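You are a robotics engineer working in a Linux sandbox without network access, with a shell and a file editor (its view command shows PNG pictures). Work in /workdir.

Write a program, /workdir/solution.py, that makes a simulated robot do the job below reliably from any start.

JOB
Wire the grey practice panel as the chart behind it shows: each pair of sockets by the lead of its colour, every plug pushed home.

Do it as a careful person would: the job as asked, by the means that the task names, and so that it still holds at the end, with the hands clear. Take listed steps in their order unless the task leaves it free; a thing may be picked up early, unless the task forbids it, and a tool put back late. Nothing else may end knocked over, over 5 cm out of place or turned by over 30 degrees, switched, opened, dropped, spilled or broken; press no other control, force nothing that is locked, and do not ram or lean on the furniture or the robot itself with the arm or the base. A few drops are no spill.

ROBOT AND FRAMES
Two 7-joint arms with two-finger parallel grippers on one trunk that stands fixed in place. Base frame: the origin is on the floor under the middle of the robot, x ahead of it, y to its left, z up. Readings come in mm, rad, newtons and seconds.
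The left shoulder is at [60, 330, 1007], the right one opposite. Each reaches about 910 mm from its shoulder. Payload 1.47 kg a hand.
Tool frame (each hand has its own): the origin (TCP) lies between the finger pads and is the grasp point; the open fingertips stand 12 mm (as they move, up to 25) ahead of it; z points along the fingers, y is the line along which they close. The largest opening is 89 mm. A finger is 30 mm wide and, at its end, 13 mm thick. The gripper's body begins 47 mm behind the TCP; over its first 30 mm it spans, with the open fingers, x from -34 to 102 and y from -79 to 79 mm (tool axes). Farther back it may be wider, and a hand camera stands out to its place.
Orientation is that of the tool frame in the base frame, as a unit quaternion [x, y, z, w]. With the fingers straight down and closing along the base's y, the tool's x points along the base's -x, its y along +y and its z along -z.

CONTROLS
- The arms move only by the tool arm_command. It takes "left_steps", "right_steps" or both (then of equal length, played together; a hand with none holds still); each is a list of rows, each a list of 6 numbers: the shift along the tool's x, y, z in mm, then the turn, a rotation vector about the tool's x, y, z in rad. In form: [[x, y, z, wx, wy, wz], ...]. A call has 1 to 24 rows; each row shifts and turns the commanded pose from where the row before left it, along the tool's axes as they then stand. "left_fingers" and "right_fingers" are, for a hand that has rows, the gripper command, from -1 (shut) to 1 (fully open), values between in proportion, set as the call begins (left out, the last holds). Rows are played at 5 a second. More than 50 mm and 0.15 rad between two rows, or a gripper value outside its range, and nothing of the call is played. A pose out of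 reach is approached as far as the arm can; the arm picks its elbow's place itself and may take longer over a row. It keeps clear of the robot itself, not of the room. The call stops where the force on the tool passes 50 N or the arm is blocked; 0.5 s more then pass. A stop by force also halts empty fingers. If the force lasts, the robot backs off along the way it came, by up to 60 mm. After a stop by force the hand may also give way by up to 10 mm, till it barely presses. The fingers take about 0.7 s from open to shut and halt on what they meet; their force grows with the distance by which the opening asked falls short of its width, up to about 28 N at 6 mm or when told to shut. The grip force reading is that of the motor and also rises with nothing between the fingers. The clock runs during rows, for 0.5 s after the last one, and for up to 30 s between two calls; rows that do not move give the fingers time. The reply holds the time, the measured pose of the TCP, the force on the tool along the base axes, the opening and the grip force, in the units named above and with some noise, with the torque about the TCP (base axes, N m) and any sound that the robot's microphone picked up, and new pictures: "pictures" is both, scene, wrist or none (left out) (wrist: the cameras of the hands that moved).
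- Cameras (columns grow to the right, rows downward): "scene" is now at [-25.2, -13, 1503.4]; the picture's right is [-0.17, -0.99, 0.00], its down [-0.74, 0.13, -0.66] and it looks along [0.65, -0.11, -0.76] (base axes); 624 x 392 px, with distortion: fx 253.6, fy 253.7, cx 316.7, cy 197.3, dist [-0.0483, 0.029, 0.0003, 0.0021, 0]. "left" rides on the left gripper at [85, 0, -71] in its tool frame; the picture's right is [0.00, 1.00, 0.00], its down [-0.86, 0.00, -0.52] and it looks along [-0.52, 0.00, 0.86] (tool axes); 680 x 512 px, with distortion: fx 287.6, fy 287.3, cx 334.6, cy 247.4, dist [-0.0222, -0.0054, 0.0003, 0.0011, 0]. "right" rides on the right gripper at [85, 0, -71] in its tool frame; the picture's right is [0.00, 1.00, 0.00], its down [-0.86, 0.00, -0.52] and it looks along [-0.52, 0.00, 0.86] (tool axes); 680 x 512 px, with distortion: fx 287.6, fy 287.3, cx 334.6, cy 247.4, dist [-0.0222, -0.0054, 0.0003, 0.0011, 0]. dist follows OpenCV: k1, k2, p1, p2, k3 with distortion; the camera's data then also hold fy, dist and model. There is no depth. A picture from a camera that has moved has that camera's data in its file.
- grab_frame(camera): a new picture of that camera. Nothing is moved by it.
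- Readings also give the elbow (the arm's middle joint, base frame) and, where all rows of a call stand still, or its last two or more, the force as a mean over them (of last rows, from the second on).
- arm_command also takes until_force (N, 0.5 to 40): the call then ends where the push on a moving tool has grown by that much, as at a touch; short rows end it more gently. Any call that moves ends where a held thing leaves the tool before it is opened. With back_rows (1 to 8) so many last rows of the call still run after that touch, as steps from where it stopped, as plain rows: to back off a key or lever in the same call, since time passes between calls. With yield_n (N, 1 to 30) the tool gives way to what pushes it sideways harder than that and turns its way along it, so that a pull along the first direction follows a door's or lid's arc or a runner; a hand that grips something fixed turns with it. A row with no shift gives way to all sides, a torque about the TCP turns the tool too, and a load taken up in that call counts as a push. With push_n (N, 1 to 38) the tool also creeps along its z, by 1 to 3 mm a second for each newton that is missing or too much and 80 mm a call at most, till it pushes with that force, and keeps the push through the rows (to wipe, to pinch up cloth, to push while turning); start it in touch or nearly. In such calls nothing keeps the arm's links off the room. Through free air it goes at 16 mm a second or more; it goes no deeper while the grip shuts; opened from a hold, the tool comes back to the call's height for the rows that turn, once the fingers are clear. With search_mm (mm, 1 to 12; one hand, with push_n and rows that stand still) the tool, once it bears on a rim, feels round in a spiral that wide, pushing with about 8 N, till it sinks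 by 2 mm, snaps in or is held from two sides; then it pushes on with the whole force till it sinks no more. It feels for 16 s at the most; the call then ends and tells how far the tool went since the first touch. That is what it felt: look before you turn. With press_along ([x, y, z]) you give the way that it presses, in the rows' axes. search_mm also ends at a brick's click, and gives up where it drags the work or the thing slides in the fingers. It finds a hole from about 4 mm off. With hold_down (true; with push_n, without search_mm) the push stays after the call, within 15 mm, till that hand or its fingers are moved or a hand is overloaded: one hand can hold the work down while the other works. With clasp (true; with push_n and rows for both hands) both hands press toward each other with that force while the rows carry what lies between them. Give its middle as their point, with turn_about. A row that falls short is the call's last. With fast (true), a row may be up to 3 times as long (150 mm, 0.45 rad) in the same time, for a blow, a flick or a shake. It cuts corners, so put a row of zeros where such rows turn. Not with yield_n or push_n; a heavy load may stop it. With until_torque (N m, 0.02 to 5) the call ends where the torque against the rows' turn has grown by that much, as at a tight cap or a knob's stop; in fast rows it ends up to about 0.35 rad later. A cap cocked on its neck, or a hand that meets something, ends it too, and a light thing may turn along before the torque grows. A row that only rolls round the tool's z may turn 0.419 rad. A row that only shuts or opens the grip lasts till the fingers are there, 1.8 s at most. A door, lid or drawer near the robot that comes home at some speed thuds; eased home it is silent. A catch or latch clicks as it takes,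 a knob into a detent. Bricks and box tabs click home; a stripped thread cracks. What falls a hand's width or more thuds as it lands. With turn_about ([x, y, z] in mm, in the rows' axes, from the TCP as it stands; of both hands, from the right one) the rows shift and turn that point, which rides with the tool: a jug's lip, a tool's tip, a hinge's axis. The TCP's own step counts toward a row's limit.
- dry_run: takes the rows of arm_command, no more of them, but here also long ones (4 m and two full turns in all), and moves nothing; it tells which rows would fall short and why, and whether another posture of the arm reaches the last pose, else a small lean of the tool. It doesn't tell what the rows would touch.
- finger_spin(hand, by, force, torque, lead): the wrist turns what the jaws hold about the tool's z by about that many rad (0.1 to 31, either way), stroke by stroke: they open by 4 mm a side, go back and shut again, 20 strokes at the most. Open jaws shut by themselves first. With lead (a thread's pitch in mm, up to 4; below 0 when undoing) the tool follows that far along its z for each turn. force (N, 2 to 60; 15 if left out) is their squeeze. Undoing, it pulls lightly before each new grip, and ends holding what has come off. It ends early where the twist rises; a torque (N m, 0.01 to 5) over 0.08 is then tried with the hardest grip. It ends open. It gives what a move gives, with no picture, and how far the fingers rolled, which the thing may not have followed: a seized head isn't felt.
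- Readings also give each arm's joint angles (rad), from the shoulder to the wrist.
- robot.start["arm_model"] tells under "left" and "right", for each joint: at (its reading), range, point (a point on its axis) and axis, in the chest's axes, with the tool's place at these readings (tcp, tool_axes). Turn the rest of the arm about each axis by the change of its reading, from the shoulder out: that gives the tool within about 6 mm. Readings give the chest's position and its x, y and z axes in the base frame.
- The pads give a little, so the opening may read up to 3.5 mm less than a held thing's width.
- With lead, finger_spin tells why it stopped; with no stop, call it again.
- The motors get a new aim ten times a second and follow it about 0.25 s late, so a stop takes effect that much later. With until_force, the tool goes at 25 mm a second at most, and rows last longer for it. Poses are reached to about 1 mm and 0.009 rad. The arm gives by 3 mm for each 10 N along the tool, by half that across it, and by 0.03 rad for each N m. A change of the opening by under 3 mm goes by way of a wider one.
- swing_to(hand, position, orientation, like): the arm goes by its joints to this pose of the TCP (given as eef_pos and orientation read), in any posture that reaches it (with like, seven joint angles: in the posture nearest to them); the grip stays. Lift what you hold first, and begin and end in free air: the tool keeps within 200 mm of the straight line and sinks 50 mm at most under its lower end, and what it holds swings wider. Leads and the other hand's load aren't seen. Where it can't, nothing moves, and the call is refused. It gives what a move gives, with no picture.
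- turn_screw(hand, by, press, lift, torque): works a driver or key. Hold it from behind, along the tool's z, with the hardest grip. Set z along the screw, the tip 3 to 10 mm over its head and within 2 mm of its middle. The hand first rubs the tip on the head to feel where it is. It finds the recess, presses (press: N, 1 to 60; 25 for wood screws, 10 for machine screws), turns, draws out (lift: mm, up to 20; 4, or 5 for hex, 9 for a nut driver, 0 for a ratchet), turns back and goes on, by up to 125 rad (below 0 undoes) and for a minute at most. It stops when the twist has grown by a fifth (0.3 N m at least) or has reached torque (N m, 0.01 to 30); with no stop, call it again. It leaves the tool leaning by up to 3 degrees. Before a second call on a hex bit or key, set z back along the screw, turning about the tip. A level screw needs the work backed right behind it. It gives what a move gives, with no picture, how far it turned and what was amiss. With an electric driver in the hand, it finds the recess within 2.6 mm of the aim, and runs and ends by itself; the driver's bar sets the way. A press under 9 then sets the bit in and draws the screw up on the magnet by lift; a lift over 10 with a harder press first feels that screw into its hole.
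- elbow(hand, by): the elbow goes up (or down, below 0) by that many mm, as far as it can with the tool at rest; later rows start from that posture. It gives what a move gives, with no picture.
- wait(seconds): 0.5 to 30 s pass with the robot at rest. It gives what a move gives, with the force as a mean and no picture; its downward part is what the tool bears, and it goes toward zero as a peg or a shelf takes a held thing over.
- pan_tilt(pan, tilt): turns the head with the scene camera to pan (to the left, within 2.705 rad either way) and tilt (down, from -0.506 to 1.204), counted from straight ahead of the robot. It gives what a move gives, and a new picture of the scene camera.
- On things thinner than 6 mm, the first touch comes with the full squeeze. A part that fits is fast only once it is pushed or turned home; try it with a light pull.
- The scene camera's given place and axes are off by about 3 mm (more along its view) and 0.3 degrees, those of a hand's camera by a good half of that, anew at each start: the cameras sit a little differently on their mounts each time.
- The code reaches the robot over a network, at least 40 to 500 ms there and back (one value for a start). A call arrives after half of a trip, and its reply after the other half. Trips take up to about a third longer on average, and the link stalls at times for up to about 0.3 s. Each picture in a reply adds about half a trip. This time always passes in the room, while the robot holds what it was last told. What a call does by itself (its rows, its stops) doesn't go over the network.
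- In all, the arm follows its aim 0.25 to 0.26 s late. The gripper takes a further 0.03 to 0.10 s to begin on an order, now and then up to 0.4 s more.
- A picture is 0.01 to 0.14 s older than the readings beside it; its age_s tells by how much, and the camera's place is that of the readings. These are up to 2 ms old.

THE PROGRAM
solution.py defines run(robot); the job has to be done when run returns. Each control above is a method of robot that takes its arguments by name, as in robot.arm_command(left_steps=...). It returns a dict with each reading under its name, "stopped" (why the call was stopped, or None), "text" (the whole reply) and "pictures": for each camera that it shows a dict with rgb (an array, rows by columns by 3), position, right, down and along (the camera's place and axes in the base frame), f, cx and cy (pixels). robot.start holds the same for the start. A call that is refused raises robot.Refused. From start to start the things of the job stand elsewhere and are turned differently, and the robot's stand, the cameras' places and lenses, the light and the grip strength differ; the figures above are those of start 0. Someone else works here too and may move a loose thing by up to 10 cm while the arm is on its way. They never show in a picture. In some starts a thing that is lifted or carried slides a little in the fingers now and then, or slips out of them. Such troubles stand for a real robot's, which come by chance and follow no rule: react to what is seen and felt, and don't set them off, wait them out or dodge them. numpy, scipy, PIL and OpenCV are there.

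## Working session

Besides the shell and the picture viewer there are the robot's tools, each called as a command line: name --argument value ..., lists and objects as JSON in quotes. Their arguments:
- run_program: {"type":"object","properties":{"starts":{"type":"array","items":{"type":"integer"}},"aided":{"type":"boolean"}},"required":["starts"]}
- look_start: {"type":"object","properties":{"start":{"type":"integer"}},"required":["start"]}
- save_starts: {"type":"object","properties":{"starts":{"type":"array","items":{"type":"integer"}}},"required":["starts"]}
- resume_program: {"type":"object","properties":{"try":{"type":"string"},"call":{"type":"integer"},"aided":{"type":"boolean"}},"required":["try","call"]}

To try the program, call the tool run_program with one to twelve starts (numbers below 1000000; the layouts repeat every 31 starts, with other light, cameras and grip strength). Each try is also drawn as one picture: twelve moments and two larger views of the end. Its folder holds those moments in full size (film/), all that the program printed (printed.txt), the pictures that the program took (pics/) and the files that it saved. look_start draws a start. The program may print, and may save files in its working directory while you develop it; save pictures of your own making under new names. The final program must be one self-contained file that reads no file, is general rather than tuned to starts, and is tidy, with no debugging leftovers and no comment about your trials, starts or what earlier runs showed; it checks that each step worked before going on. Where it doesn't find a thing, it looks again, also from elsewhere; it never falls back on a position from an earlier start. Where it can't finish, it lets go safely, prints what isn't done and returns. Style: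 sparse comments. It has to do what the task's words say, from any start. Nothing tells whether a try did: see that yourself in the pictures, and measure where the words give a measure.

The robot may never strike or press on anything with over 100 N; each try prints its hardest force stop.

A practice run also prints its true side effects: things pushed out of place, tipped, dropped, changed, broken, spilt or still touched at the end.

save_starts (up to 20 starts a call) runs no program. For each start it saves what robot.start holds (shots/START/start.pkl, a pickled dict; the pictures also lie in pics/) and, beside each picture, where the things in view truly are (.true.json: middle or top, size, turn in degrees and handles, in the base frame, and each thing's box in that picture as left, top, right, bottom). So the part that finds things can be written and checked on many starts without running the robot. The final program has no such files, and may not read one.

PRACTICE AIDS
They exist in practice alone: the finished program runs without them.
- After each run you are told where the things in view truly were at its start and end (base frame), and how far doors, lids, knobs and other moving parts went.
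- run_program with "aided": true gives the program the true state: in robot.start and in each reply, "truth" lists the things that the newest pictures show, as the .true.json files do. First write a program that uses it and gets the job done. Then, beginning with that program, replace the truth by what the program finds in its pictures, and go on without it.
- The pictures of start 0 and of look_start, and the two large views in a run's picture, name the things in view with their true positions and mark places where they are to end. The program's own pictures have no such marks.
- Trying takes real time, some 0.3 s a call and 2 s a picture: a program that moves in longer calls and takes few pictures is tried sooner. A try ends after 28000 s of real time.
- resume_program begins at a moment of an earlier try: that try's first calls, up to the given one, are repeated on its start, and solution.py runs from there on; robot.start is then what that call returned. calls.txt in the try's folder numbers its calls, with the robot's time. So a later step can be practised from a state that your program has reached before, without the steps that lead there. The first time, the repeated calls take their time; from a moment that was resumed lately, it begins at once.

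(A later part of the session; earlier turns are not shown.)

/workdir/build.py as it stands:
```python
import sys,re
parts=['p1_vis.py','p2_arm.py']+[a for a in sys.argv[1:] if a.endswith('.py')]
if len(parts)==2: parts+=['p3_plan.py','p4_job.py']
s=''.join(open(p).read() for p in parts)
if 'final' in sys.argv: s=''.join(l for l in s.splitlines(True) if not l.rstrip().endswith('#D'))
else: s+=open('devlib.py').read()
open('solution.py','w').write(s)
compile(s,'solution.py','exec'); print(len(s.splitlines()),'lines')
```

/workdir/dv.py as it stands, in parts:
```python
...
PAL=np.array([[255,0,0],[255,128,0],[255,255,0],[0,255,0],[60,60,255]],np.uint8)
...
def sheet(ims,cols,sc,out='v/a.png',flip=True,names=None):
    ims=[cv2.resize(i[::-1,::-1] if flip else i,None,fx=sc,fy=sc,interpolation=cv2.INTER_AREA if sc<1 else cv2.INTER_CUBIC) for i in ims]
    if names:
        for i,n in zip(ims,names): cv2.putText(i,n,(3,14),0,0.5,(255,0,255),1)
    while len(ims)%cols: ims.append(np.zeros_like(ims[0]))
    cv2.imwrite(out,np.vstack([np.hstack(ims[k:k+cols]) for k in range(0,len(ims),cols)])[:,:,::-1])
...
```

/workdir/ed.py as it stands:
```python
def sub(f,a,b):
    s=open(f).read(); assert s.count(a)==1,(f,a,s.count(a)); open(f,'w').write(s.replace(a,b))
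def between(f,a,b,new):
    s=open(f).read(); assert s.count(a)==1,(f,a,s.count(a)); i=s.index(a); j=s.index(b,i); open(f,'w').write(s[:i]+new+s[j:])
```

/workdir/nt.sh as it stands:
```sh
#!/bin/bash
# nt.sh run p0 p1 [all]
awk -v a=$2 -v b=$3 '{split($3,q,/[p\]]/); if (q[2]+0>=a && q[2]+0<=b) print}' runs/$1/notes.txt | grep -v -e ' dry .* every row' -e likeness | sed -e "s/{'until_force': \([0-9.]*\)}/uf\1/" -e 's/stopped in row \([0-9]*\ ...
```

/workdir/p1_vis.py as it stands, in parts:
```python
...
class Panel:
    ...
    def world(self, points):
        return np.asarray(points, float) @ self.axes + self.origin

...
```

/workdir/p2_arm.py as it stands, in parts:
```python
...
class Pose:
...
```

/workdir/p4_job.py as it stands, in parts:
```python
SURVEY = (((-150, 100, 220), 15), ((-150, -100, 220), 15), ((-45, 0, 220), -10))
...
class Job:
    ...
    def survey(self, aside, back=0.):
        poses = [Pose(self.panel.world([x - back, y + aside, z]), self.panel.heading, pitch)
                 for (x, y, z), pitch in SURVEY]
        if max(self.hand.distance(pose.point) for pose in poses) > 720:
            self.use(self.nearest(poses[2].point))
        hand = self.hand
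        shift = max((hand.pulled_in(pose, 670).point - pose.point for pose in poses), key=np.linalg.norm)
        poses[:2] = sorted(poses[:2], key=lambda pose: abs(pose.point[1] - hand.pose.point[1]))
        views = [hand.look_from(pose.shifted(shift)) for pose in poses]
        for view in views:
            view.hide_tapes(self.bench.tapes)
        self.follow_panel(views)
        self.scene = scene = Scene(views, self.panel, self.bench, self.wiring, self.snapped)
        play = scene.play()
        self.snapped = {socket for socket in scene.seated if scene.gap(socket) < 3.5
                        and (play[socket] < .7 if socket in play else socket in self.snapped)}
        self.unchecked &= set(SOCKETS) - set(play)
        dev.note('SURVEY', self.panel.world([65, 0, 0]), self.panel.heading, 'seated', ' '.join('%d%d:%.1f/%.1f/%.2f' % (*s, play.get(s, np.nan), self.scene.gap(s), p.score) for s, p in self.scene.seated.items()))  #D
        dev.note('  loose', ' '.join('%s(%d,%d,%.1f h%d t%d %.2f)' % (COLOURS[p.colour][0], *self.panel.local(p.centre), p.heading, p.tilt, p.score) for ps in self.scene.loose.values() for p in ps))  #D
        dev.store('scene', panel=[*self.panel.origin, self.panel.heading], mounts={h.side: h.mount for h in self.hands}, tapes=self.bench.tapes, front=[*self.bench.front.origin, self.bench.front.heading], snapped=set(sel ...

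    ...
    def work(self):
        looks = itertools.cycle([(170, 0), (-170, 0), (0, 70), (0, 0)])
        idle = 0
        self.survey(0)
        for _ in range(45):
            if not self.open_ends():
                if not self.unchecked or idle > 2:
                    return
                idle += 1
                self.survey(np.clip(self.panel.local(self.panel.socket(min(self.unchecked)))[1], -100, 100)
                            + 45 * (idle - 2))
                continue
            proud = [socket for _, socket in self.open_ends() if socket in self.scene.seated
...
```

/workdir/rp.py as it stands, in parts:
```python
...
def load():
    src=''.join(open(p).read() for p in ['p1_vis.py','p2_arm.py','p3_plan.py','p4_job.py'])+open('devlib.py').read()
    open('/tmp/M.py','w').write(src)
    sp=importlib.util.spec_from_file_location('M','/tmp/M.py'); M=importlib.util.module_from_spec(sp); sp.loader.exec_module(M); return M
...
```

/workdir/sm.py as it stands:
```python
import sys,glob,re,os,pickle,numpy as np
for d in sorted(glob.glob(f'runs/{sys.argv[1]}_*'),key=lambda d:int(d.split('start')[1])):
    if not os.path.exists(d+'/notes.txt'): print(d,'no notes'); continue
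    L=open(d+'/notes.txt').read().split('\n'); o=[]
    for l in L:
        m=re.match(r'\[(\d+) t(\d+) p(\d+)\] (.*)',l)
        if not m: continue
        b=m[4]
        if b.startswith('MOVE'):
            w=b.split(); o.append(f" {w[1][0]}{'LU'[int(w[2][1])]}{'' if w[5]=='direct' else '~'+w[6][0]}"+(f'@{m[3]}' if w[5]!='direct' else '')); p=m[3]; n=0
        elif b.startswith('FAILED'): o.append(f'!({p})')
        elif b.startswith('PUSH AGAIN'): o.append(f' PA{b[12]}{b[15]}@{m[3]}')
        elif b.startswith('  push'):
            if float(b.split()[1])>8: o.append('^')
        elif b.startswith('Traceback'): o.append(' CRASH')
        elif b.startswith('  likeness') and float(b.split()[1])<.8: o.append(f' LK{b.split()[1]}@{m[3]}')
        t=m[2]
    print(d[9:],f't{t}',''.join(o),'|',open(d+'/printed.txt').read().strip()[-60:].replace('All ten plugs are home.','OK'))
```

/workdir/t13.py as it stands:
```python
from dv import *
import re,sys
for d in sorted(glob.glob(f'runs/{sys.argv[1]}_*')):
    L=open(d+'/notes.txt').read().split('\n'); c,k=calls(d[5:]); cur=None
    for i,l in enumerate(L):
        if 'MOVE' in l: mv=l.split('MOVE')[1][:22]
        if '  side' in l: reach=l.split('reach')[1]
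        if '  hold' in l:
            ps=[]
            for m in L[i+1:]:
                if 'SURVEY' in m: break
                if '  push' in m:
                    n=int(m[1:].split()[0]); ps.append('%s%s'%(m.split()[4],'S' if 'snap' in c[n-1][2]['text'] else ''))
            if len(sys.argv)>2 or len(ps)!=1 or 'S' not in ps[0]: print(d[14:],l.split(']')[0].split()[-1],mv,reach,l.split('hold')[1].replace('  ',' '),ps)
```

```bash
cd /workdir && python3 sm.py 012; python3 t13.py 012 | head -60
```

```text
start0 t615  yL^ yU rL rU~c@28 rU oL^ oU bL bU gL gU | OK
start1 t795  rL rU yL yU oL^ oU~c@38 oU~c@42 oU gL gU bL bU~c@66!(66) bU | OK
start2 t1125  oL oU yL yU^^ PA14@33 gL gU PA11@46 rL bL^ rU bU!(64) PA04@68 bU~c@71 bU!(78) bU~c@88!(88) bU!(98) PA04@111 bU~c@114!(114) PA04@118 bU!(124) bU!(140) bU~c@150!(150) bU!(160) bU~c@173!(173) | Stopped: too many tries. Not done: blue in upper socket 4.
start3 t1500  rL rU!(18) rU oL!(27) oL^ oU!(36) oU!(40) oU~c@44 oU^ PA10@53 gL^ gU bL bU~c@71!(71) bU^^^^ yL!(80) yL!(87) yL~c@94!(94) yL~c@101 yL~c@108 yL!(112) yL!(119) yL~c@126 yL~c@133!(133) yL~c@140 yL^^^^ yU~c@149 yU | OK
start4 t980  rL!(13) rL rU~p@22!(22) rU~c@26 rU oL oU~c@40 oU~c@44 oU~c@48 oU yL^ yU gL gU bL bU~c@82!(82) bU | OK
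start5 t1351  rL^ rU oL oU~c@28!(28) oU~c@32 oU^ bL^ bU~c@46 bU yL!(55) gL^ gU^ yL!(72) yL~c@79 yL!(83) yL!(90) yL~c@97 yL~c@104 yL^ PA01@113 yU~c@116 yU~c@120 LK0.30@128 LK0.41@131 LK0.31@134 LK0.31@137 LK0.29@140 LK0.40@143 oL~c@143!(143) LK0.29@147 LK0.28@150 LK0.31@153 LK0.28@156 LK0.39@159 LK0.33@162 LK0.31@165 LK0.27@168 LK0.41@171 oL~c@171!(171) LK0.30@175 LK0.32@178 LK0.29@181 | er socket 2, blue in lower socket 5, blue in upper socket 4.
start6 t1328  rL rU oL oU~c@28 oU PA10@37 bL bU gL gU!(55) gU~c@59 yL gU yU~c@76!(76) yU!(83) yU~c@87!(87) yU~c@94!(94) PA13@98 yU~c@104!(104) yU~c@111!(111) yU~c@118!(118) yU~c@125 yU!(130) yU~c@137!(137) yU~c@144!(144) yU!(151) yU~c@161!(161) PA02@168 yU~c@171!(171) yU!(175) yU!(179) | Not done: yellow in upper socket 5, green in upper socket 2.
start7 t788  rL rU PA00@23 yL^ yU^ oL oU~c@41 oU~c@45 oU gL gU bL bU | OK
start8 t889  rL rU oL oU!(28) oU~c@32 oU bL bU yL!(51) yL yU gL PA02@70 gU~p@73 gU!(77) gU | OK
start9 t1069  rL rU oL oU~c@28 oU bL bU~c@42 bU gL gU!(56) gU~c@60!(60) PA03@64 gU!(67) gU!(71) gU~c@78 gU yL^ yU~c@92 yU^ PA14@101 | OK
start10 t1328  rL rU oL oU~c@28!(28) oU~c@32!(32) oU~c@36!(36) oU~c@40 oU~c@44 oU!(48) oU PA10@57 gL gU bL~p@70 bL bU^ yL~c@87 yL^ PA01@96 PA01@99 yU!(102) yU~c@106!(106) yU~c@110 yU~c@114 yU~c@118 yU!(122) yU!(126) yU^ PA14@135 | OK
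start12 t654  rL rU yL yU gL gU bL bU~c@48!(48) bU^ oL^^^^ oU | OK
0 p15  yellow (0, 1) right d  20.00  [-0.9 0.5 -0. ] tilt -0.28 score 0.74 rims 79 [ 0.2 -0.8 0. ] ['13.81', '-0.79S']
0 p39  orange (0, 3) right d  18.80  [-0.7 0.1 0.2] tilt 1.36 score 0.75 rims 47 [-0.1 -0.5 -0. ] ['14.74', '0.24S']
1 p35  orange (0, 3) right d  19.60  [-0.8 0.1 0.2] tilt 1.33 score 0.72 rims 47 [ 0.2 -0.3 0.2] ['13.94', '0.30S']
10 p81  blue (1, 3) right dir  19.40  [-0.1 0.1 -0.1] tilt -0.49 score 0.72 rims 56 [ 0.7 0.2 -0.1] ['13.62', '-0.58S']
10 p93  yellow (0, 1) right d  18.80  [-0.4 -0. -0.2] tilt -1.03 score 0.70 rims 13 [ 0.9 0.8 -0.1] ['13.51', '3.51', '3.31']
10 p132  yellow (1, 4) right d  21.30  [ 2.5 0. -0.2] tilt -2.19 score 0.67 rims 14 [ 0.7 -0.2 -0.1] ['16.54', '5.94', '5.64']
12 p54  blue (1, 3) right dir  20.19  [-0.  0.4 -0.1] tilt 0.33 score 0.66 rims 38 [-0.8 -1.4 0. ] ['15.24', '0.55S']
12 p59  orange (0, 3) right d  19.20  [1.9 0.1 0.4] tilt 0.15 score 0.62 rims 22 [-0. -2.1 0. ] ['17.09', '17.31', '17.20', '17.66', '1.46S']
2 p30  yellow (1, 4) right d  19.80  [ 2.1 -0.1 0.1] tilt 0.24 score 0.74 rims 92 [ 1.1 -0.2 0. ] ['15.90', '16.02', '4.72', '2.92']
2 p43  green (1, 1) right di  18.81  [ 2. -0.4 0. ] tilt 2.07 score 0.53 rims 87 [ 0.1 -0.9 0.2] ['6.76', '5.96']
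2 p56  blue (0, 4) left dire  21.39  [-2.3 0. -0.5] tilt -2.11 score 0.72 rims 18 [-0.5 0.8 0. ] ['12.93', '-0.10', '-1.70S']
3 p33  orange (0, 3) right d  20.50  [-0.6 1.1 0.3] tilt 0.78 score 0.72 rims 63 [ 1. -0.4 0. ] ['15.28', '-0.23S']
3 p50  orange (1, 0) right d  19.60  [-0.1 1. -0.2] tilt 0.39 score 0.70 rims 77 [ 1.1 -1.2 0. ] ['14.32', '3.01', '3.01']
3 p58  green (0, 2) right di  19.90  [ 0.3 1.6 -0.1] tilt 0.81 score 0.54 rims 55 [ 0.6 -0.2 0. ] ['14.58', '0.27S']
3 p63  green (1, 1) right di  19.40  [1.2 1.9 0.1] tilt 1.98 score 0.44 rims 61 [ 0.9 -0.8 0. ] ['2.97', '0.66S']
3 p77  blue (1, 3) right dir  20.10  [-2.6 1.5 -0.2] tilt 0.28 score 0.81 rims 58 [ 0.5 -1.  0. ] ['12.84', '12.64', '12.72', '13.15', '-2.79S']
3 p146  yellow (0, 1) right d  18.90  [0.8 1.3 0.5] tilt 0.91 score 0.75 rims 5 [1.5 0. 0. ] ['15.97', '16.48', '16.57', '16.69', '0.56S']
4 p59  yellow (0, 1) left di  19.60  [ 0.1 -0.1 -0. ] tilt 0.02 score 0.74 rims 21 [0.1 0.3 0. ] ['14.47', '-0.06S']
5 p15  red (0, 0) left direc  19.21  [-1.  1.5 -0.1] tilt -0.15 score 0.73 rims 53 [-0.7 0.9 1. ] ['15.69', '-0.28S']
5 p38  orange (1, 0) left di  20.30  [-2.4 0.8 -0.1] tilt -0.82 score 0.76 rims 86 [0.4 0.2 1. ] ['14.13', '-1.66S']
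5 p43  blue (0, 4) right dir  19.60  [-0.8 1. -0.2] tilt -0.21 score 0.77 rims 30 [-1. -0.2 1. ] ['16.39', '0.81S']
5 p61  green (0, 2) right di  19.60  [-3.1 1. -0.2] tilt -0.71 score 0.70 rims 37 [-0.4 -0.4 1. ] ['13.19', '-1.61S']
5 p66  green (1, 1) right di  21.89  [-1.4 0.9 -0.4] tilt -1.01 score 0.73 rims 38 [ 0.1 -1.8 1. ] ['13.65', '-1.12S']
5 p110  yellow (0, 1) right d  20.00  [ 0.4 0.6 -0.2] tilt -1.40 score 0.73 rims 6 [0. 0.3 1. ] ['15.37', '6.38', '6.28']
6 p34  orange (1, 0) left di  19.53  [-0.7 0.4 -0.3] tilt -1.28 score 0.71 rims 66 [ 0.8 0.3 -0. ] ['3.31', '3.02']
7 p28  yellow (0, 1) left di  19.09  [-1.8 -0. -0. ] tilt -0.30 score 0.55 rims 55 [0.4 0.1 0.1] ['12.38', '-1.66S']
7 p33  yellow (1, 4) right d  18.70  [-2. -0.7 -0. ] tilt -0.83 score 0.75 rims 97 [-0.3 -1.  0.1] ['13.65', '-0.57S']
9 p25  orange (0, 3) right d  20.20  [-0.1 0.6 -0.1] tilt -0.47 score 0.74 rims 70 [ 0.4 0. -0. ] ['3.39', '-0.11S']
9 p89  yellow (0, 1) right d  18.90  [-0.5 0.5 -0. ] tilt 0.07 score 0.71 rims 12 [ 1.  0.5 -0. ] ['13.12', '-0.57S']
9 p98  yellow (1, 4) right d  21.19  [-0.7 0.7 -0.4] tilt -3.23 score 0.73 rims 18 [-0.2 -0.4 -0. ] ['13.13', '4.54', '3.44']
```

```bash
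cd /workdir && python3 mp.py 012_start0 012_start7 && ls shots | head -50 && ls shots/0 shots/0/pics && cat shots/0/pics/000_scene.true.json | head -c 2500
```

```text
0
1
10
11
12
13
14
15
16
17
18
19
2
20
21
22
23
24
25
26
27
28
29
3
30
4
5
6
7
8
9
shots/0:
pics
start.pkl

shots/0/pics:
000_left.json
000_left.png
000_left.true.json
000_right.json
000_right.png
000_right.true.json
000_scene.json
000_scene.png
000_scene.true.json
{"time_s": 0.0, "things": [{"name": "blue lead", "centre": [466.0, 16.0, 744.0], "corners": [[408.0, 1.0, 744.0], [418.0, -20.0, 742.0], [537.0, 32.0, 747.0], [520.0, 63.0, 746.0]], "top_z": 747.0, "box": [269, 222, 296, 253]}, {"name": "blue plug", "centre": [545.0, 76.0, 746.0], "size": [13.0, 13.0, 58.0], "yaw": -64.0, "tilt": 90, "foot_top_z": [739.0, 754.0], "box": [261, 216, 270, 228]}, {"name": "blue plug", "centre": [562.0, 45.0, 747.0], "size": [13.0, 13.0, 58.0], "yaw": -62.0, "tilt": 89, "foot_top_z": [739.0, 754.0], "box": [269, 212, 278, 223]}, {"name": "red lead", "centre": [470.0, -9.0, 744.0], "corners": [[411.0, 0.0, 748.0], [529.0, -53.0, 746.0], [541.0, -21.0, 746.0], [421.0, 28.0, 743.0]], "top_z": 748.0, "box": [280, 220, 301, 254]}, {"name": "red plug", "centre": [567.0, -32.0, 746.0], "size": [13.0, 13.0, 58.0], "yaw": -112.0, "tilt": 90, "foot_top_z": [739.0, 754.0], "box": [291, 207, 296, 220]}, {"name": "red plug", "centre": [555.0, -63.0, 746.0], "size": [13.0, 13.0, 58.0], "yaw": -112.0, "tilt": 90, "foot_top_z": [739.0, 754.0], "box": [299, 209, 305, 221]}, {"name": "yellow lead", "centre": [459.0, -153.0, 743.0], "corners": [[399.0, -155.0, 742.0], [405.0, -178.0, 742.0], [531.0, -156.0, 746.0], [524.0, -121.0, 746.0]], "top_z": 746.0, "box": [319, 217, 342, 249]}, {"name": "yellow plug", "centre": [551.0, -116.0,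 746.0], "size": [13.0, 13.0, 58.0], "yaw": -78.0, "tilt": 90, "foot_top_z": [740.0, 753.0], "box": [313, 208, 320, 221]}, {"name": "yellow plug", "centre": [559.0, -150.0, 746.0], "size": [13.0, 13.0, 58.0], "yaw": -78.0, "tilt": 90, "foot_top_z": [740.0, 753.0], "box": [322, 206, 329, 217]}, {"name": "orange lead", "centre": [462.0, -224.0, 743.0], "corners": [[402.0, -224.0, 742.0], [408.0, -247.0, 742.0], [534.0, -229.0, 746.0], [528.0, -194.0, 746.0]], "top_z": 746.0, "box": [338, 214, 361, 245]}, {"name": "orange plug", "centre": [556.0, -189.0, 746.0], "size": [13.0, 13.0, 58.0], "yaw": -80.0, "tilt": 90, "foot_top_z": [740.0, 753.0], "box": [332, 205, 339, 216]}, {"name": "orange plug", "centre": [562.0, -224.0, 746.0], "size": [13.0, 13.0, 58.0], "yaw": -80.0, "tilt": 90, "foot_top_z": [740.0, 753.0], "box": [341, 202, 347, 214]}, {"name": "green lead", "centre": [455.0, -329.0, 743.0], "corners": [[396.0, -322.0, 742.0], [401.0, -349.0, 742.0], [526.0, -342.0, 746.0], [524.0, -307.0, 746.0]], "top_z": 746.0, "box": [367, 211, 390, 243]}, {"name": "green plug", "centre": [552.0, -305.0, 746.0], "size": [13.0,
```

View /workdir/runs/012_start0/film.png

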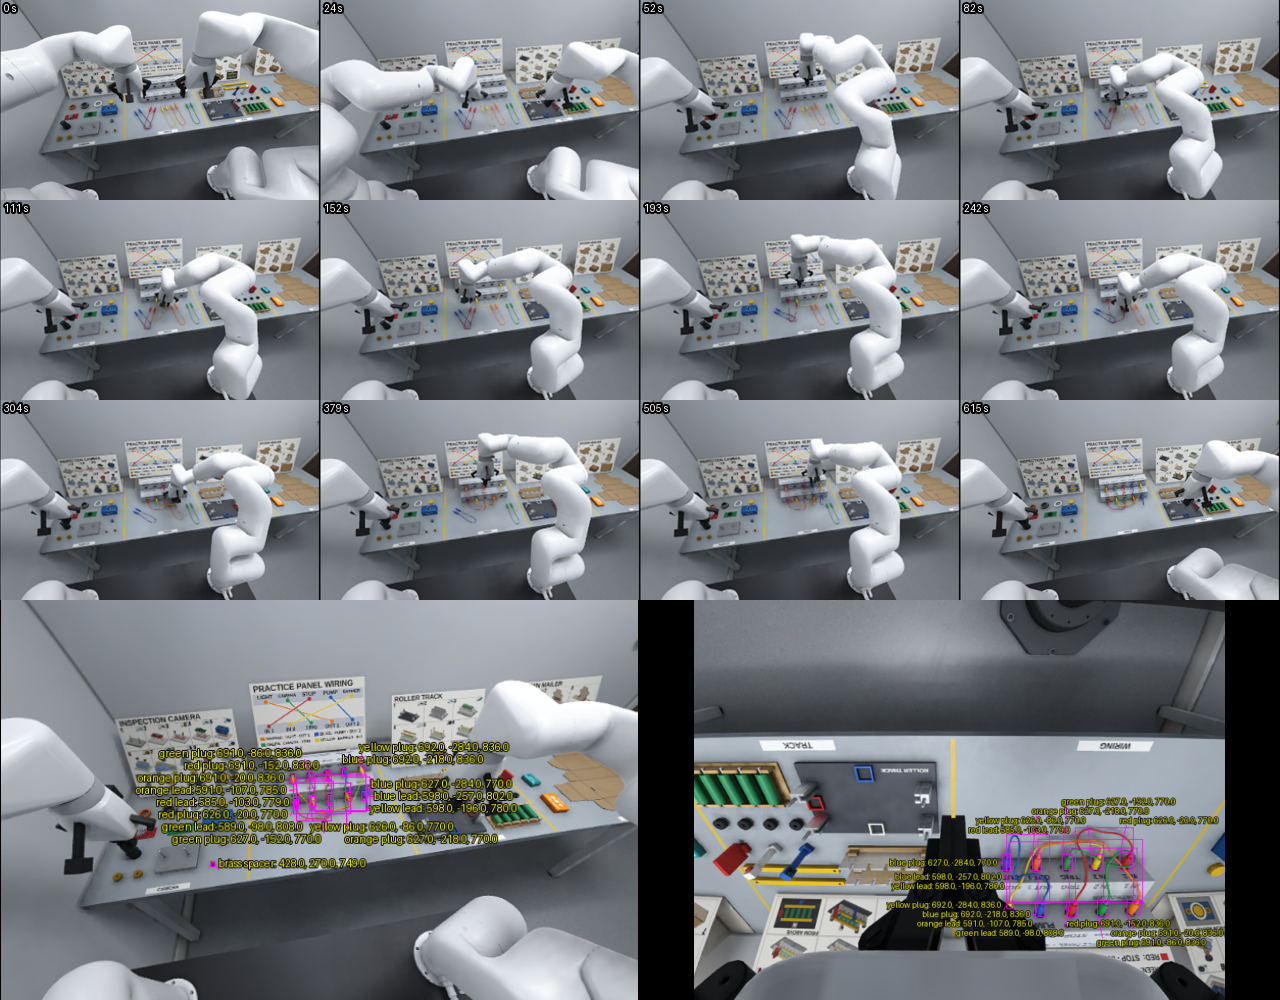

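View /workdir/v/a.png

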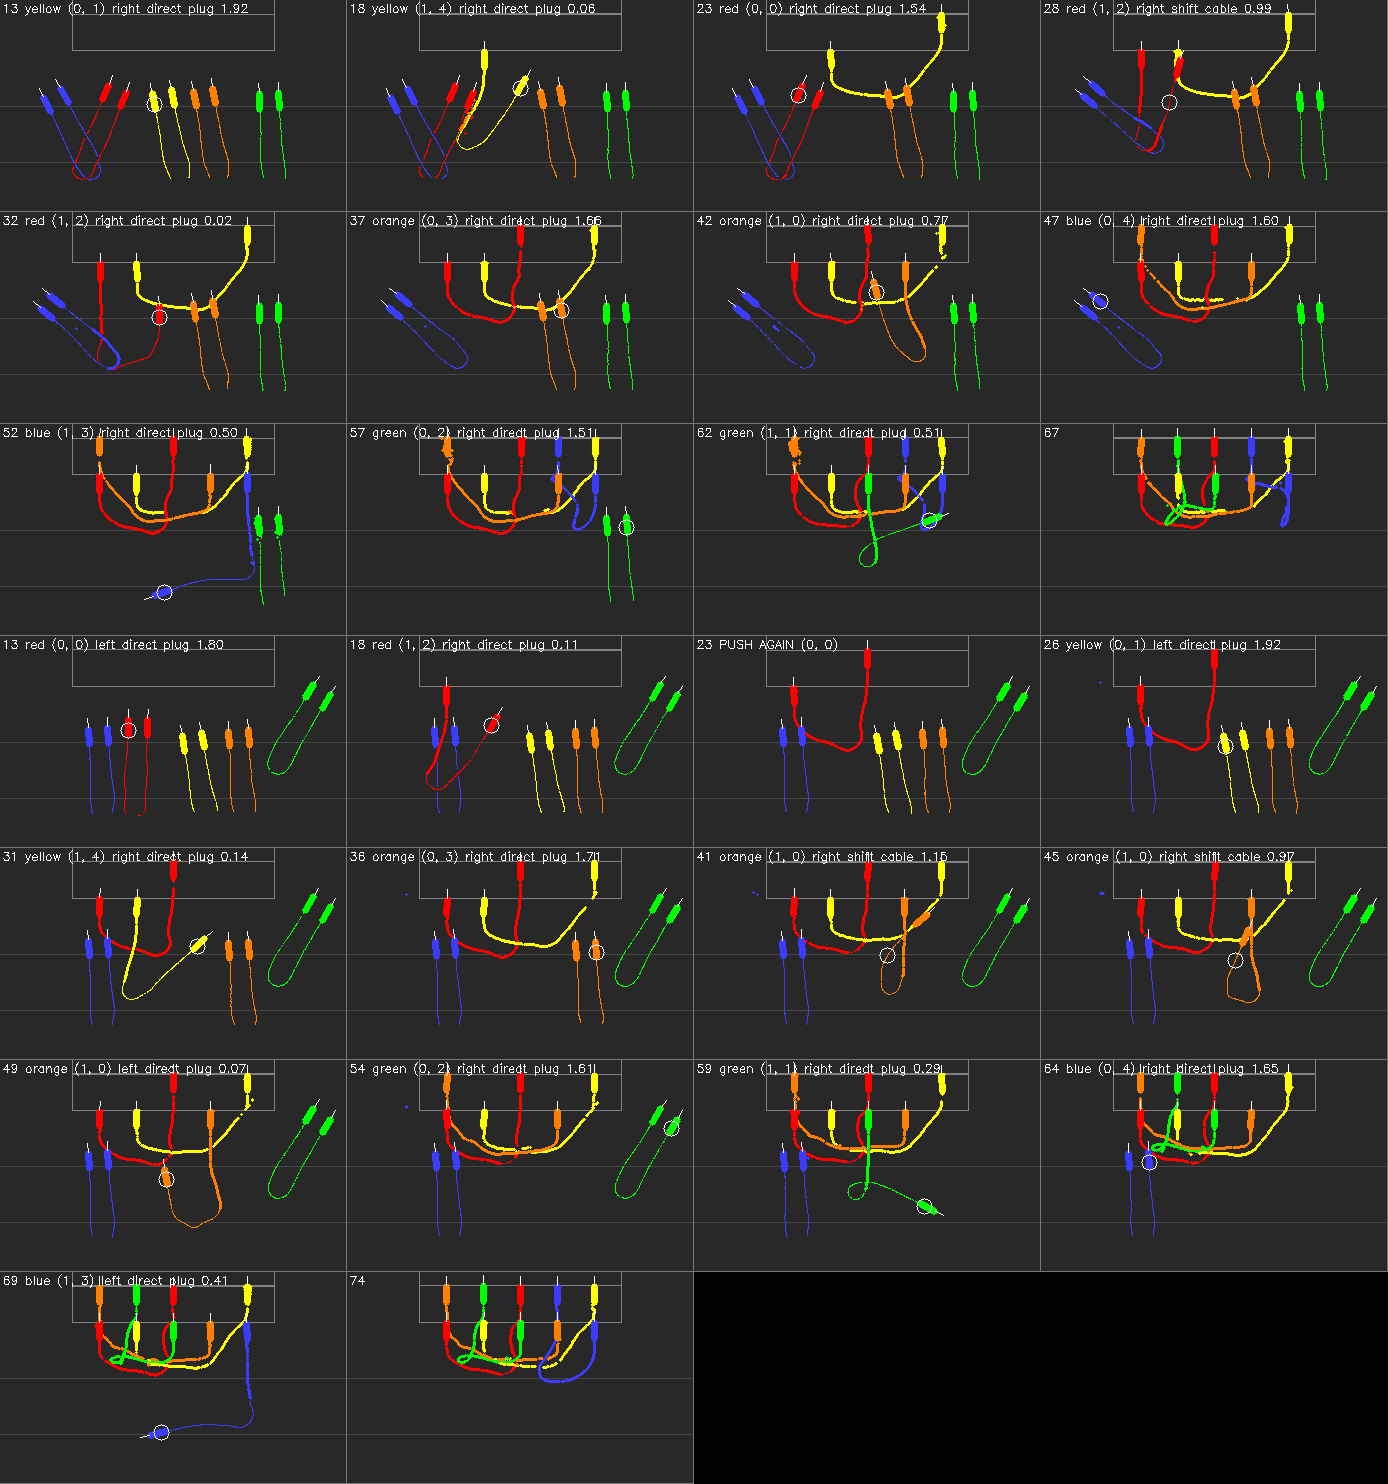

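```bash
cd /workdir && cat dv.py && python3 - <<'E'
import json,glob
for s in (0,):
    for f in glob.glob(f'shots/{s}/pics/*.true.json'):
        T=json.load(open(f))['things']
        print(f,[ (t['name']) for t in T if 'lead' in t['name'] or 'panel' in t['name']])
T=json.load(open('shots/0/pics/000_scene.true.json'))['things']
for t in T:
    if 'panel' in t['name'] or 'socket' in t['name']: print(t)
E
```

```text
import json,glob,os,pickle,cv2,numpy as np
CAM=np.array([85,0,-71.]); 
CA=np.array([[0,1,0],[-.8566,0,-.516],[-.516,0,.8566]])
def loadpic(f):
    f=f[:-4] if f.endswith('.png') else f
    c=json.load(open(f+'.json')); c['rgb']=cv2.imread(f+'.png')[:,:,::-1].copy(); return c
def mkview(M,f,opening=0):
    c=loadpic(f); A=np.array([c['right'],c['down'],c['along']]); R=A.T@CA
    v=M.View(c,np.array(c['position'])-R@CAM,R,opening); v.raw=c['rgb']; return v
PAL=np.array([[255,0,0],[255,128,0],[255,255,0],[0,255,0],[60,60,255]],np.uint8)
def labimg(v):
    o=(v.raw*0.8).astype(np.uint8); m=v.label>=0; o[m]=PAL[v.label[m]]
    e=cv2.morphologyEx(v.hidden.astype(np.uint8),cv2.MORPH_GRADIENT,np.ones((2,2),np.uint8))>0; o[e]=(0,255,255)
    return o
def sheet(ims,cols,sc,out='v/a.png',flip=True,names=None):
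    ims=[cv2.resize(i[::-1,::-1] if flip else i,None,fx=sc,fy=sc,interpolation=cv2.INTER_AREA if sc<1 else cv2.INTER_CUBIC) for i in ims]
    if names:
        for i,n in zip(ims,names): cv2.putText(i,n,(3,14),0,0.5,(255,0,255),1)
    while len(ims)%cols: ims.append(np.zeros_like(ims[0]))
    cv2.imwrite(out,np.vstack([np.hstack(ims[k:k+cols]) for k in range(0,len(ims),cols)])[:,:,::-1])
def survey(s):
    return sorted(glob.glob(f'runs/008_start{s}/pics/*.png'))[3:]
def wrist(run):
    return [f for f in sorted(glob.glob(f'runs/{run}/pics/*.png'),key=lambda f:int(os.path.basename(f).split('_')[0])) if 'scene' not in f and not os.path.basename(f).startswith('000')]
def calls(run): return pickle.load(open(f'runs/{run}/log.pkl','rb'))
def drawplugs(v,plugs,im=None):
    im=v.raw.copy() if im is None else im
    for g in plugs:
        uv=v.project(g.at(np.array([-29.,-18,14,29])))[0]
        P=[tuple(int(round(x)) for x in p) for p in uv]
        cv2.line(im,P[0],P[3],(255,255,255),1); cv2.circle(im,P[3],2,(255,0,255),-1); cv2.circle(im,P[2],1,(0,0,0),-1); cv2.circle(im,P[1],1,(0,0,0),-1)
    return im
def mapimg(M,panel,clouds,plugs=(),extra=None,sc=1.5):
    W,H=int(700*sc),int(420*sc); im=np.full((H+int(150*sc),W,3),40,np.uint8)
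    def px(P):
        q=panel.local(np.array(P,float)); return (int((350-q[1])*sc),int((130-q[0])*sc))
    def pz(P):
        q=panel.local(np.array(P,float)); return (int((350-q[1])*sc),H+int((145-q[2])*sc))
    for x0,x1 in((0,65),(65,130)): cv2.rectangle(im,px(panel.world([x0,180,0])),px(panel.world([x1,-180,0])),(150,150,150),1)
    cv2.line(im,(0,H+int(145*sc)),(W,H+int(145*sc)),(150,150,150),1)
    for k,c in enumerate(clouds):
        for P in c:
            col=tuple(int(v) for v in PAL[k])
            cv2.circle(im,px(P),1 if P[2]<747 else 2,col,-1); cv2.circle(im,pz(P),1,col,-1)
    for g in plugs:
        cv2.line(im,px(g.at(-29.)),px(g.at(29.)),(255,255,255),1); cv2.circle(im,px(g.at(29.)),3,(255,0,255),-1)
        cv2.putText(im,'%.2f'%g.score,px(g.at(40.)),0,.4,(255,255,255),1)
    if extra: extra(im,px)
    return im
shots/0/pics/000_scene.true.json ['blue lead', 'red lead', 'yellow lead', 'orange lead', 'green lead']
shots/0/pics/000_right.true.json ['blue lead', 'red lead', 'yellow lead', 'orange lead', 'green lead']
shots/0/pics/000_left.true.json ['blue lead', 'red lead', 'yellow lead', 'orange lead', 'green lead']
```

```bash
cd /workdir && cat > lay.py <<'E'
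import json,glob,numpy as np,cv2
from dv import PAL,sheet
COL=['red','orange','yellow','green','blue']
def layout(s):
    T=json.load(open(f'shots/{s}/pics/000_scene.true.json'))['things']; out={}
    for k,c in enumerate(COL):
        P=[t for t in T if t['name']==c+' plug']; L=[t for t in T if t['name']==c+' lead']
        if len(P)<2 or not L: continue
        out[k]=(P,L[0])
    return out
ims=[]
for s in range(31):
    sc=.46; im=np.full((int(300*sc),int(740*sc),3),40,np.uint8); lay=layout(s)
    allp=np.array([p['centre'] for P,_ in lay.values() for p in P]); y0=(allp[:,1].max()+allp[:,1].min())/2; x0=np.median(allp[:,0])
    px=lambda q:(int((370-(q[1]-y0))*sc),int((100-(q[0]-x0))*sc))
    for k,(P,L) in lay.items():
        a,b=(np.array(p['centre'][:2]) for p in P); h=np.radians(P[0]['yaw']+90); d=np.array([np.cos(h),np.sin(h)])
        if d@((a+b)/2-np.array(L['centre'][:2]))<0: d=-d
        m=(a+b)/2-d*(29+115); r=(a-b)/2
        pts=[a]+[m+r*np.cos(t)-d*17.5*np.sin(t) for t in np.linspace(0,np.pi,9)]+[b]
        col=tuple(int(v) for v in PAL[k])
        cv2.polylines(im,[np.array([px(q) for q in pts])],False,col,1)
        for c in (a,b): cv2.line(im,px(c-17*d),px(c+11*d),col,5)
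    cv2.putText(im,f'{s} top '+' '.join(COL[k][0]+str(int(L['top_z']-740)) for k,(P,L) in lay.items()),(2,10),0,.35,(255,255,255),1); im[-1]=120; im[:,-1]=120
    ims.append(im)
sheet(ims,4,1,flip=False)
E
python3 lay.py
```

```text
(no output)
```

View /workdir/v/a.png

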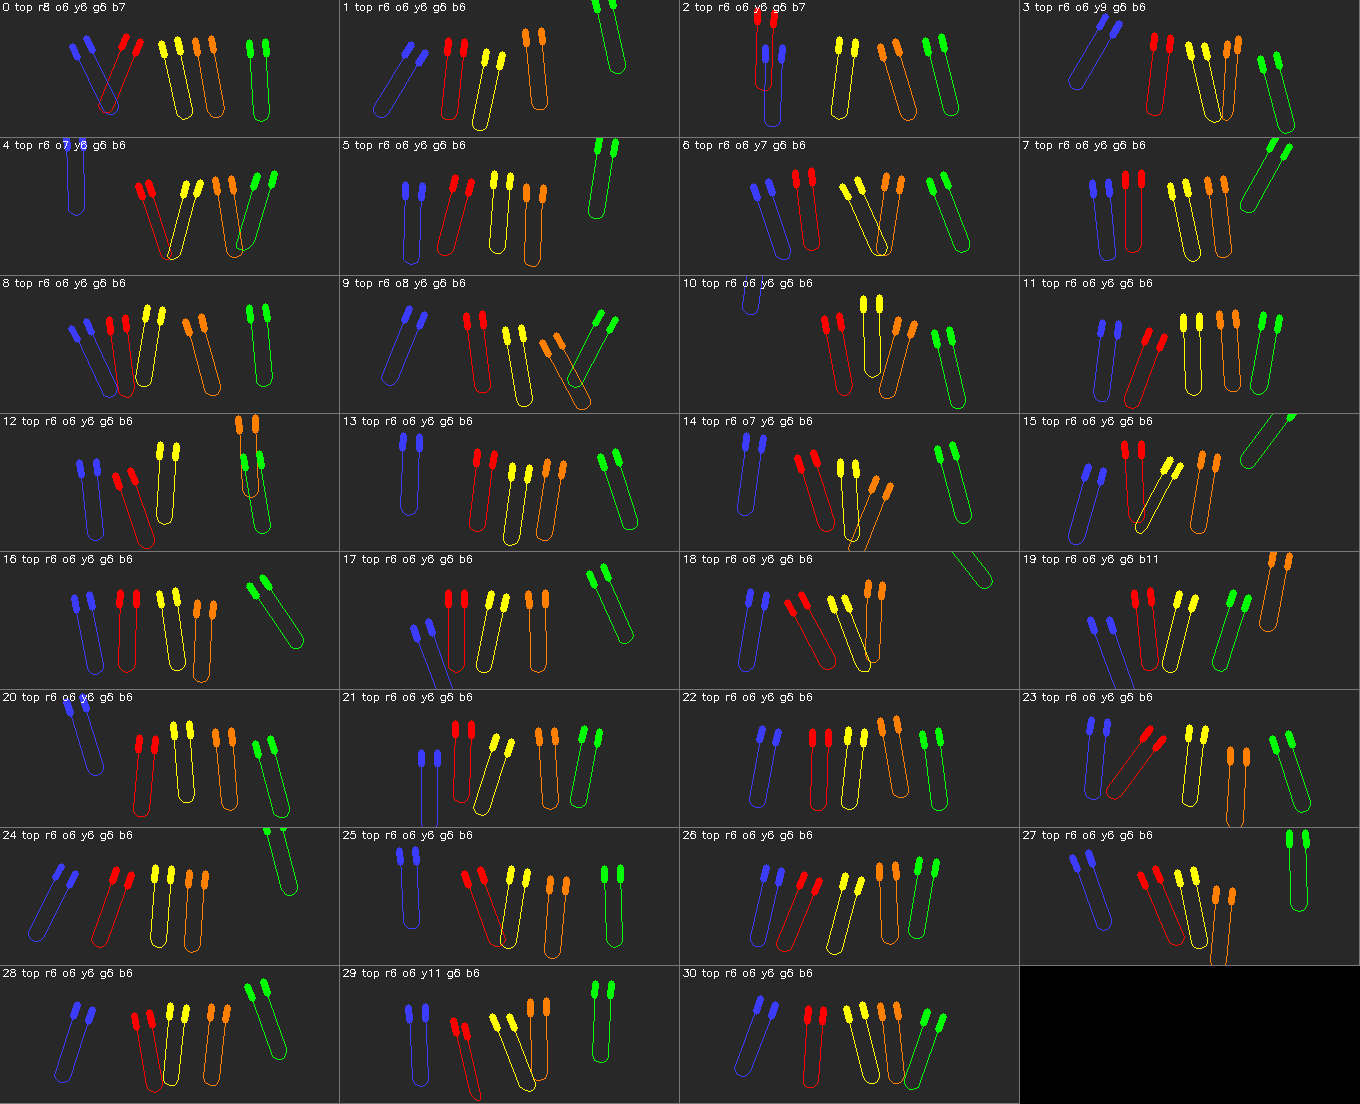

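```bash
cd /workdir && python3 t14.py 012 2>&1 | tail -40; ./nt.sh 012_start10 92 100 all | head -40
```

```text
0 15 r true-meant [-1.5  0.1 -0.1] vis [-0.9  0.5 -0. ] sock true-est [-0.8 -0. ] rim [-0.8  0. ] miss before [ 0.1 -1. ] after [ 0.2 -0.9] 90 -90.0 0
0 39 r true-meant [-1.   0.3  0.4] vis [-0.7  0.1  0.2] sock true-est [-0.6 -0. ] rim [-0.5 -0. ] miss before [1.1 0. ] after [-0.3 -0.3] 90 -90.0 0
1 35 r true-meant [ 0.9 -0.  -0.1] vis [-0.8  0.1  0.2] sock true-est [-0.5  0.2] rim [-0.3  0.2] miss before [0.5 0. ] after [ 0.3 -0.3] 90 -94.0 -4
10 81 r true-meant [1.1 0.3 0.1] vis [-0.1  0.1 -0.1] sock true-est [ 0.7 -0.1] rim [ 0.2 -0.1] miss before [0.1 0. ] after [ 0.3 -0.4] 90 90.0 0
10 93 r true-meant [-0.1  0.3  0.5] vis [-0.4 -0.  -0.2] sock true-est [-0.2 -0.1] rim [ 0.8 -0.1] miss before [1. 0.] after [ 1.2 -0.4] 87 -89.0 0
10 132 r true-meant [ 1.9 -0.6  0.7] vis [ 2.5  0.  -0.2] sock true-est [ 0.6 -0.1] rim [-0.2 -0.1] miss before [-1.  1.] after [-0.6  0.1] 84 -85.0 0
12 54 r true-meant [ 0.7 -0.4  0.4] vis [-0.   0.4 -0.1] sock true-est [-1.9  0. ] rim [-1.4  0. ] miss before [0.5 0. ] after [ 0.2 -0.5] 90 -89.0 1
12 59 r true-meant [ 1.3 -0.1  1. ] vis [1.9 0.1 0.4] sock true-est [-2.4  0. ] rim [-2.1  0. ] miss before [2.4 1. ] after [3.4 0.2] 90 -89.0 1
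2 30 r true-meant [ 0.5 -0.1  0.7] vis [ 2.1 -0.1  0.1] sock true-est [ 0.7 -1. ] rim [-0.2  0. ] miss before [-1.5  2. ] after [0.5 3.4] 93 -88.0 1
2 56 l true-meant [-2.3 -0.2 -0.3] vis [-2.3  0.  -0.5] sock true-est [0.9 0. ] rim [0.8 0. ] miss before [-1.4  0. ] after [-1.5 -0.2] 88 -89.0 1
3 33 r true-meant [ 1.8 -0.1 -0.5] vis [-0.6  1.1  0.3] sock true-est [-2.1  0. ] rim [-0.4  0. ] miss before [ 1.8 -1. ] after [ 1.4 -2.1] 90 -90.0 0
3 50 r true-meant [0.8 0.1 0. ] vis [-0.1  1.  -0.2] sock true-est [-1.9  0. ] rim [-1.2  0. ] miss before [ 1.6 -0.2] after [1.6 0.1] 88 -91.0 0
3 58 r true-meant [ 1.7  0.2 -0.4] vis [ 0.3  1.6 -0.1] sock true-est [-1.9  0. ] rim [-0.2  0. ] miss before [1.8 0. ] after [ 1.6 -0.9] 90 -91.0 0
3 77 r true-meant [-1.3  0.1 -0.2] vis [-2.6  1.5 -0.2] sock true-est [-3.1  0. ] rim [-1.  0.] miss before [2.8 0. ] after [ 3.8 -0.6] 91 -91.0 0
3 146 r true-meant [ 2.9  0.2 -0. ] vis [0.8 1.3 0.5] sock true-est [-2.  0.] rim [0. 0.] miss before [1.8 0. ] after [ 2.5 -0.8] 90 -90.0 -1
4 59 l true-meant [ 0.4 -0.1  0.3] vis [ 0.1 -0.1 -0. ] sock true-est [0.1 0. ] rim [0.3 0. ] miss before [-1.1  0. ] after [-1.2 -0.2] 90 -86.0 5
5 15 l true-meant [ 1.3  0.2 -0.4] vis [-1.   1.5 -0.1] sock true-est [-1.  1.] rim [0.9 1. ] miss before [ 2.7 -1.4] after [ 2.2 -2.2] 91 -89.0 1
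5 38 l true-meant [ 0.6 -0.1  0.2] vis [-2.4  0.8 -0.1] sock true-est [-1.8  1. ] rim [0.2 1. ] miss before [ 2.  -0.9] after [ 1.6 -1.6] 90 -90.0 1
5 43 r true-meant [1.1 0.4 0.2] vis [-0.8  1.  -0.2] sock true-est [-0.9  1. ] rim [-0.2  1. ] miss before [ 1.3 -1. ] after [ 1.6 -1.1] 90 -89.0 1
5 61 r true-meant [-0.3 -0.1 -0.1] vis [-3.1  1.  -0.2] sock true-est [-1.7  1. ] rim [-0.4  1. ] miss before [ 2.3 -1. ] after [ 1.2 -0.5] 90 -89.0 1
5 66 r true-meant [-0.2  0.  -0.3] vis [-1.4  0.9 -0.4] sock true-est [-2.7  1. ] rim [-1.8  1. ] miss before [ 1.3 -1.6] after [ 1.7 -0.9] 90 -89.0 1
5 110 r true-meant [0.6 0.3 1.8] vis [ 0.4  0.6 -0.2] sock true-est [-0.8  1. ] rim [0.3 1. ] miss before [1.2 1. ] after [ 1.9 -0.4] 85 -89.0 1
7 28 l true-meant [-1.2 -0.1  0.5] vis [-1.8 -0.  -0. ] sock true-est [-0.4  0.1] rim [0.1 0.1] miss before [0. 0.] after [-0.5  0. ] 90 -88.0 2
7 33 r true-meant [ 0.  -0.1 -0.6] vis [-2.  -0.7 -0. ] sock true-est [-0.4  0.1] rim [-1.   0.1] miss before [ 0. -1.] after [-0.2 -0.9] 90 -88.0 3
9 89 r true-meant [-0.6 -0.3  0.1] vis [-0.5  0.5 -0. ] sock true-est [-0.5 -0. ] rim [ 0.5 -0. ] miss before [0.6 0. ] after [ 0.1 -0.5] 90 -88.0 1
9 98 r true-meant [-2.3 -0.1  1.6] vis [-0.7  0.7 -0.4] sock true-est [-1.3 -0. ] rim [-0.4 -0. ] miss before [0.5 2. ] after [0.5 1.9] 85 98.0 1
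117
1 [ 1.   0.2 -0.1  0.1 -0.5  0.2 -0.1 -0.4  0.  -0.1  0.1  0.2  0.1 -0.   0.   0.3] 
  [0.  1.  0.3 0.4 1.2 0.5 0.1 0.8 0.3 0.8 0.2 0.8 0.5 0.4 0.5 0.9]
0 [ 0.   0.3  0.   0.2 -0.5  0.5 -0.1 -1.   0.2 -0.3  0.2  0.9 -0.1  0.9 -0.4 -0.7] 
  [0.  1.3 0.2 0.6 1.4 0.6 0.2 1.1 0.5 0.8 0.4 1.2 0.9 1.3 1.1 2. ]
corr y 0.12111715769260138 0.2717055979348066 0.585075342106564 sock 0.9405362374308405 0.7096171393977275 both 0.9978076039459914 0.7595514981330519 0.4690928573296013
ok |y| [1.5 1.6 1.8 1.8 1.8 2.1 2.1 2.3 2.3 2.5] z [-1.  -1.  -1.  -1.  -1.   1.   1.   1.   1.   1.1]
[414 p92] closer [0.1 0.2 0. ] turn 0.09 pitch 0.00 cost 0.00 0.00 entry [0. 0. 0.] exit [-15. 0. 1.] z 766.00 0.93
[415 p92] mv r [501.2 103.5 783. ] 14 err [-0.6 1.4 1. ] 0.3 F [0.1 0. 1.6] w 20.00 uf4.0 
[416 p92] mv r [501.2 103.5 783. ] 14 err [ 0.7 0.1 -1.1] -0.2 F [0.4 0.3 0. ] w 20.00 uf4.0 
[417 p92] mv r [501.2 103.5 783. ] 14 err [ 0.6 -0.5 0.3] -0.2 F [-0.5 0.7 -0.3] w 20.00 uf4.0 
[418 p92] mv r [501.2 103.5 766. ] 14 err [ 1. -1.3 -0.7] 0.1 F [0.3 0.3 0.8] w 20.00 uf4.0 
[419 p92] width 12.90
[419 p92] side [-0. 8. 0.] reach 18.80
[420 p92] mv r [567.6 63.1 858. ] 0 err [-0.3 -0.3 -1.9] -0.2 F [-1.1 0.1 -0.8] w 12.90 uf4.0 
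[421 p92] mv r [567.6 55.1 788.9] 0 err [1. 1.7 2.5] 0.3 F [0.7 1. 0.8] w 12.90 uf4.0 
[422 p92] mv r [567.6 55.1 788.9] 0 err [-0. 0.5 -0.6] 0.3 F [0.6 1.6 0.7] w 12.90 uf4.0 
[424 p93] hold [-0.4 -0. -0.2] tilt -1.03 score 0.70 rims 13 [ 0.9 0.8 -0.1]
[425 p93] mv r [604.6 55.2 788.9] 0 err [-27.5 0.6 -1. ] -0.4 F [-1.6 -1. 1.1] w 12.90 13.00 STOP r9
[425 p93] push 13.51 [ 9.5 0.7 -1. ]
[426 p93] mv r [567.6 55.1 788.9] 0 err [ 0.3 -1. -0.2] 0.2 F [-0.1 -0.5 0.9] w 12.90 
[427 p93] mv r [567.6 55.1 791.6] 0 err [0.6 0.6 0.1] 0.2 F [0. 0.4 0.5] w 12.90 uf4.0 
[428 p93] mv r [604.6 55.2 791.6] 0 err [-17.5 0.4 -1.9] -0.1 F [ 0. 0.3 -0.2] w 12.90 13.00 STOP r15
[428 p93] push 3.51 [19.5 0.4 -1.9]
[429 p93] mv r [604.6 55.6 789.7] 0 err [-17.3 -0.2 0. ] 0.1 F [ 1.1 1.6 -2.7] w 12.90 13.00 STOP r5
[429 p93] push 3.31 [ 0.2 -0.2 0. ]
[431 p93] mv r [587.3 54.4 836.2] 0 err [0.6 1.1 1. ] 0.0 F [-0.7 0. -0.6] w 19.50 uf4.0 
[432 p93] mv r [587.9 55.5 940. ] 0 err [ 1.3 0.7 -1.4] 0.0 F [ 0.2 0.4 -0.5] w 19.50 
[433 p93] mv r [462.1 111.9 960.1] 0 err [-2. 0.4 0.6] -0.3 F [-0.6 0. 0.1] w 0.00 
[435 p94] mv r [462.3 -88.1 960.1] 0 err [2.5 0.9 1. ] -0.1 F [-0.2 -0.6 0.1] w 0.00 
[437 p95] mv r [567.2 12. 960.1] 0 err [ 0.1 1.5 -0.2] 0.3 F [-0.1 0.4 0.3] w 0.00 
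[438 p96] SURVEY [677.3 -10.7 740.1] 0.10 seated 00:-0.2/-0.4/0.76 12:-0.0/-1.1/0.63 03:0.2/-0.3/0.67 10:0.0/-2.1/0.58 01:3.9/2.8/0.58 02:-0.0/-0.8/0.83 11:0.1/-1.1/0.79 04:0.1/-1.4/0.66 13:-0.1/-1.1/0.75
[438 p96] loose y(-43,20,7.2 h-48 t0 0.67)
[439 p96] mv r [ 330. -400. 1030.] 0 err [-2.4 -1.6 0.7] -0.3 F [ 0.5 0.1 -0.8] w 0.00 
[439 p96] PUSH AGAIN (0, 1) 0.43 [-88. -0. 0.]
[440 p96] mv l [498.9 55. 930. ] 0 err [ 1.4 -1.9 0.6] 0.1 F [0.7 0.1 0.2] w 20.10 
[441 p96] mv l [498.9 55. 806.6] 0 err [-0.4 5. 1.5] -0.1 F [-0.6 0.1 -0.5] w 20.10 uf4.0 
[442 p96] mv l [498.9 55. 806.6] 0 err [-0.3 -0.5 0.2] 0.0 F [ 0.2 -0.6 1.2] w 20.10 uf4.0 
[443 p96] mv l [586.9 55.2 789.6] 0 err [-27.6 -4.1 -2.8] -0.1 F [-2.6 0.5 0.4] w 20.10 uf4.0 STOP r9
[444 p96] mv l [498.9 55. 789.6] 0 err [-2.7 0.5 1.6] 0.0 F [-0.5 1. -1. ] w 20.10 uf4.0 
[445 p96] mv l [496.2 55.5 836.2] 0 err [-0.1 1.2 -1.6] -0.0 F [-0.1 0.7 0.8] w 20.10 uf4.0 
[446 p96] mv l [496.1 56.7 940. ] 0 err [0. 0.1 1.2] -0.0 F [-0.1 0.4 -0.2] w 20.10 
[447 p96] mv l [462.1 111.8 960.1] 0 err [ 1.3 -0.4 -1.6] 0.1 F [-0. 0.2 0.1] w 0.30 
[449 p97] mv l [462.5 -88.2 960.1] 0 err [-1.3 1.8 -0.2] 0.1 F [ 0. -0.5 -0.2] w 0.30 
[451 p98] mv l [567.3 12. 960.1] 0 err [ 1.6 -3.8 -1.4] 0.0 F [0.3 0.6 0.1] w 0.30 
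[452 p99] SURVEY [678. -10.4 740.1] 0.13 seated 00:-0.5/-1.7/0.71 12:-0.0/-0.5/0.61 03:0.2/-0.8/0.70 10:0.0/-1.9/0.56 01:3.7/2.3/0.50 02:-0.3/-0.9/0.84 11:-0.1/-2.1/0.75 04:0.0/-1.8/0.63 13:-0.1/-1.4/0.74
[452 p99] loose y(-43,20,7.0 h-49 t0 0.70)
```

```bash
cd /workdir && cp -r p1_vis.py p2_arm.py p3_plan.py p4_job.py /tmp/ && mkdir -p old012 && cp p?_*.py old012/ && python3 - <<'E'
from ed import *
sub('p4_job.py',"""        poses = [Pose(self.panel.world([x - back, y + aside, z]), self.panel.heading, pitch)
                 for (x, y, z), pitch in SURVEY]
""","""        poses = [Pose(self.panel.world([x - back * (y != 0), y + aside, z]), self.panel.heading, pitch)
                 for (x, y, z), pitch in SURVEY]
""")
sub('p4_job.py',"        self.survey(0)\n","        self.survey(0, 70)\n        return  #X\n")
E
python3 build.py
```

```text
1401 lines
```

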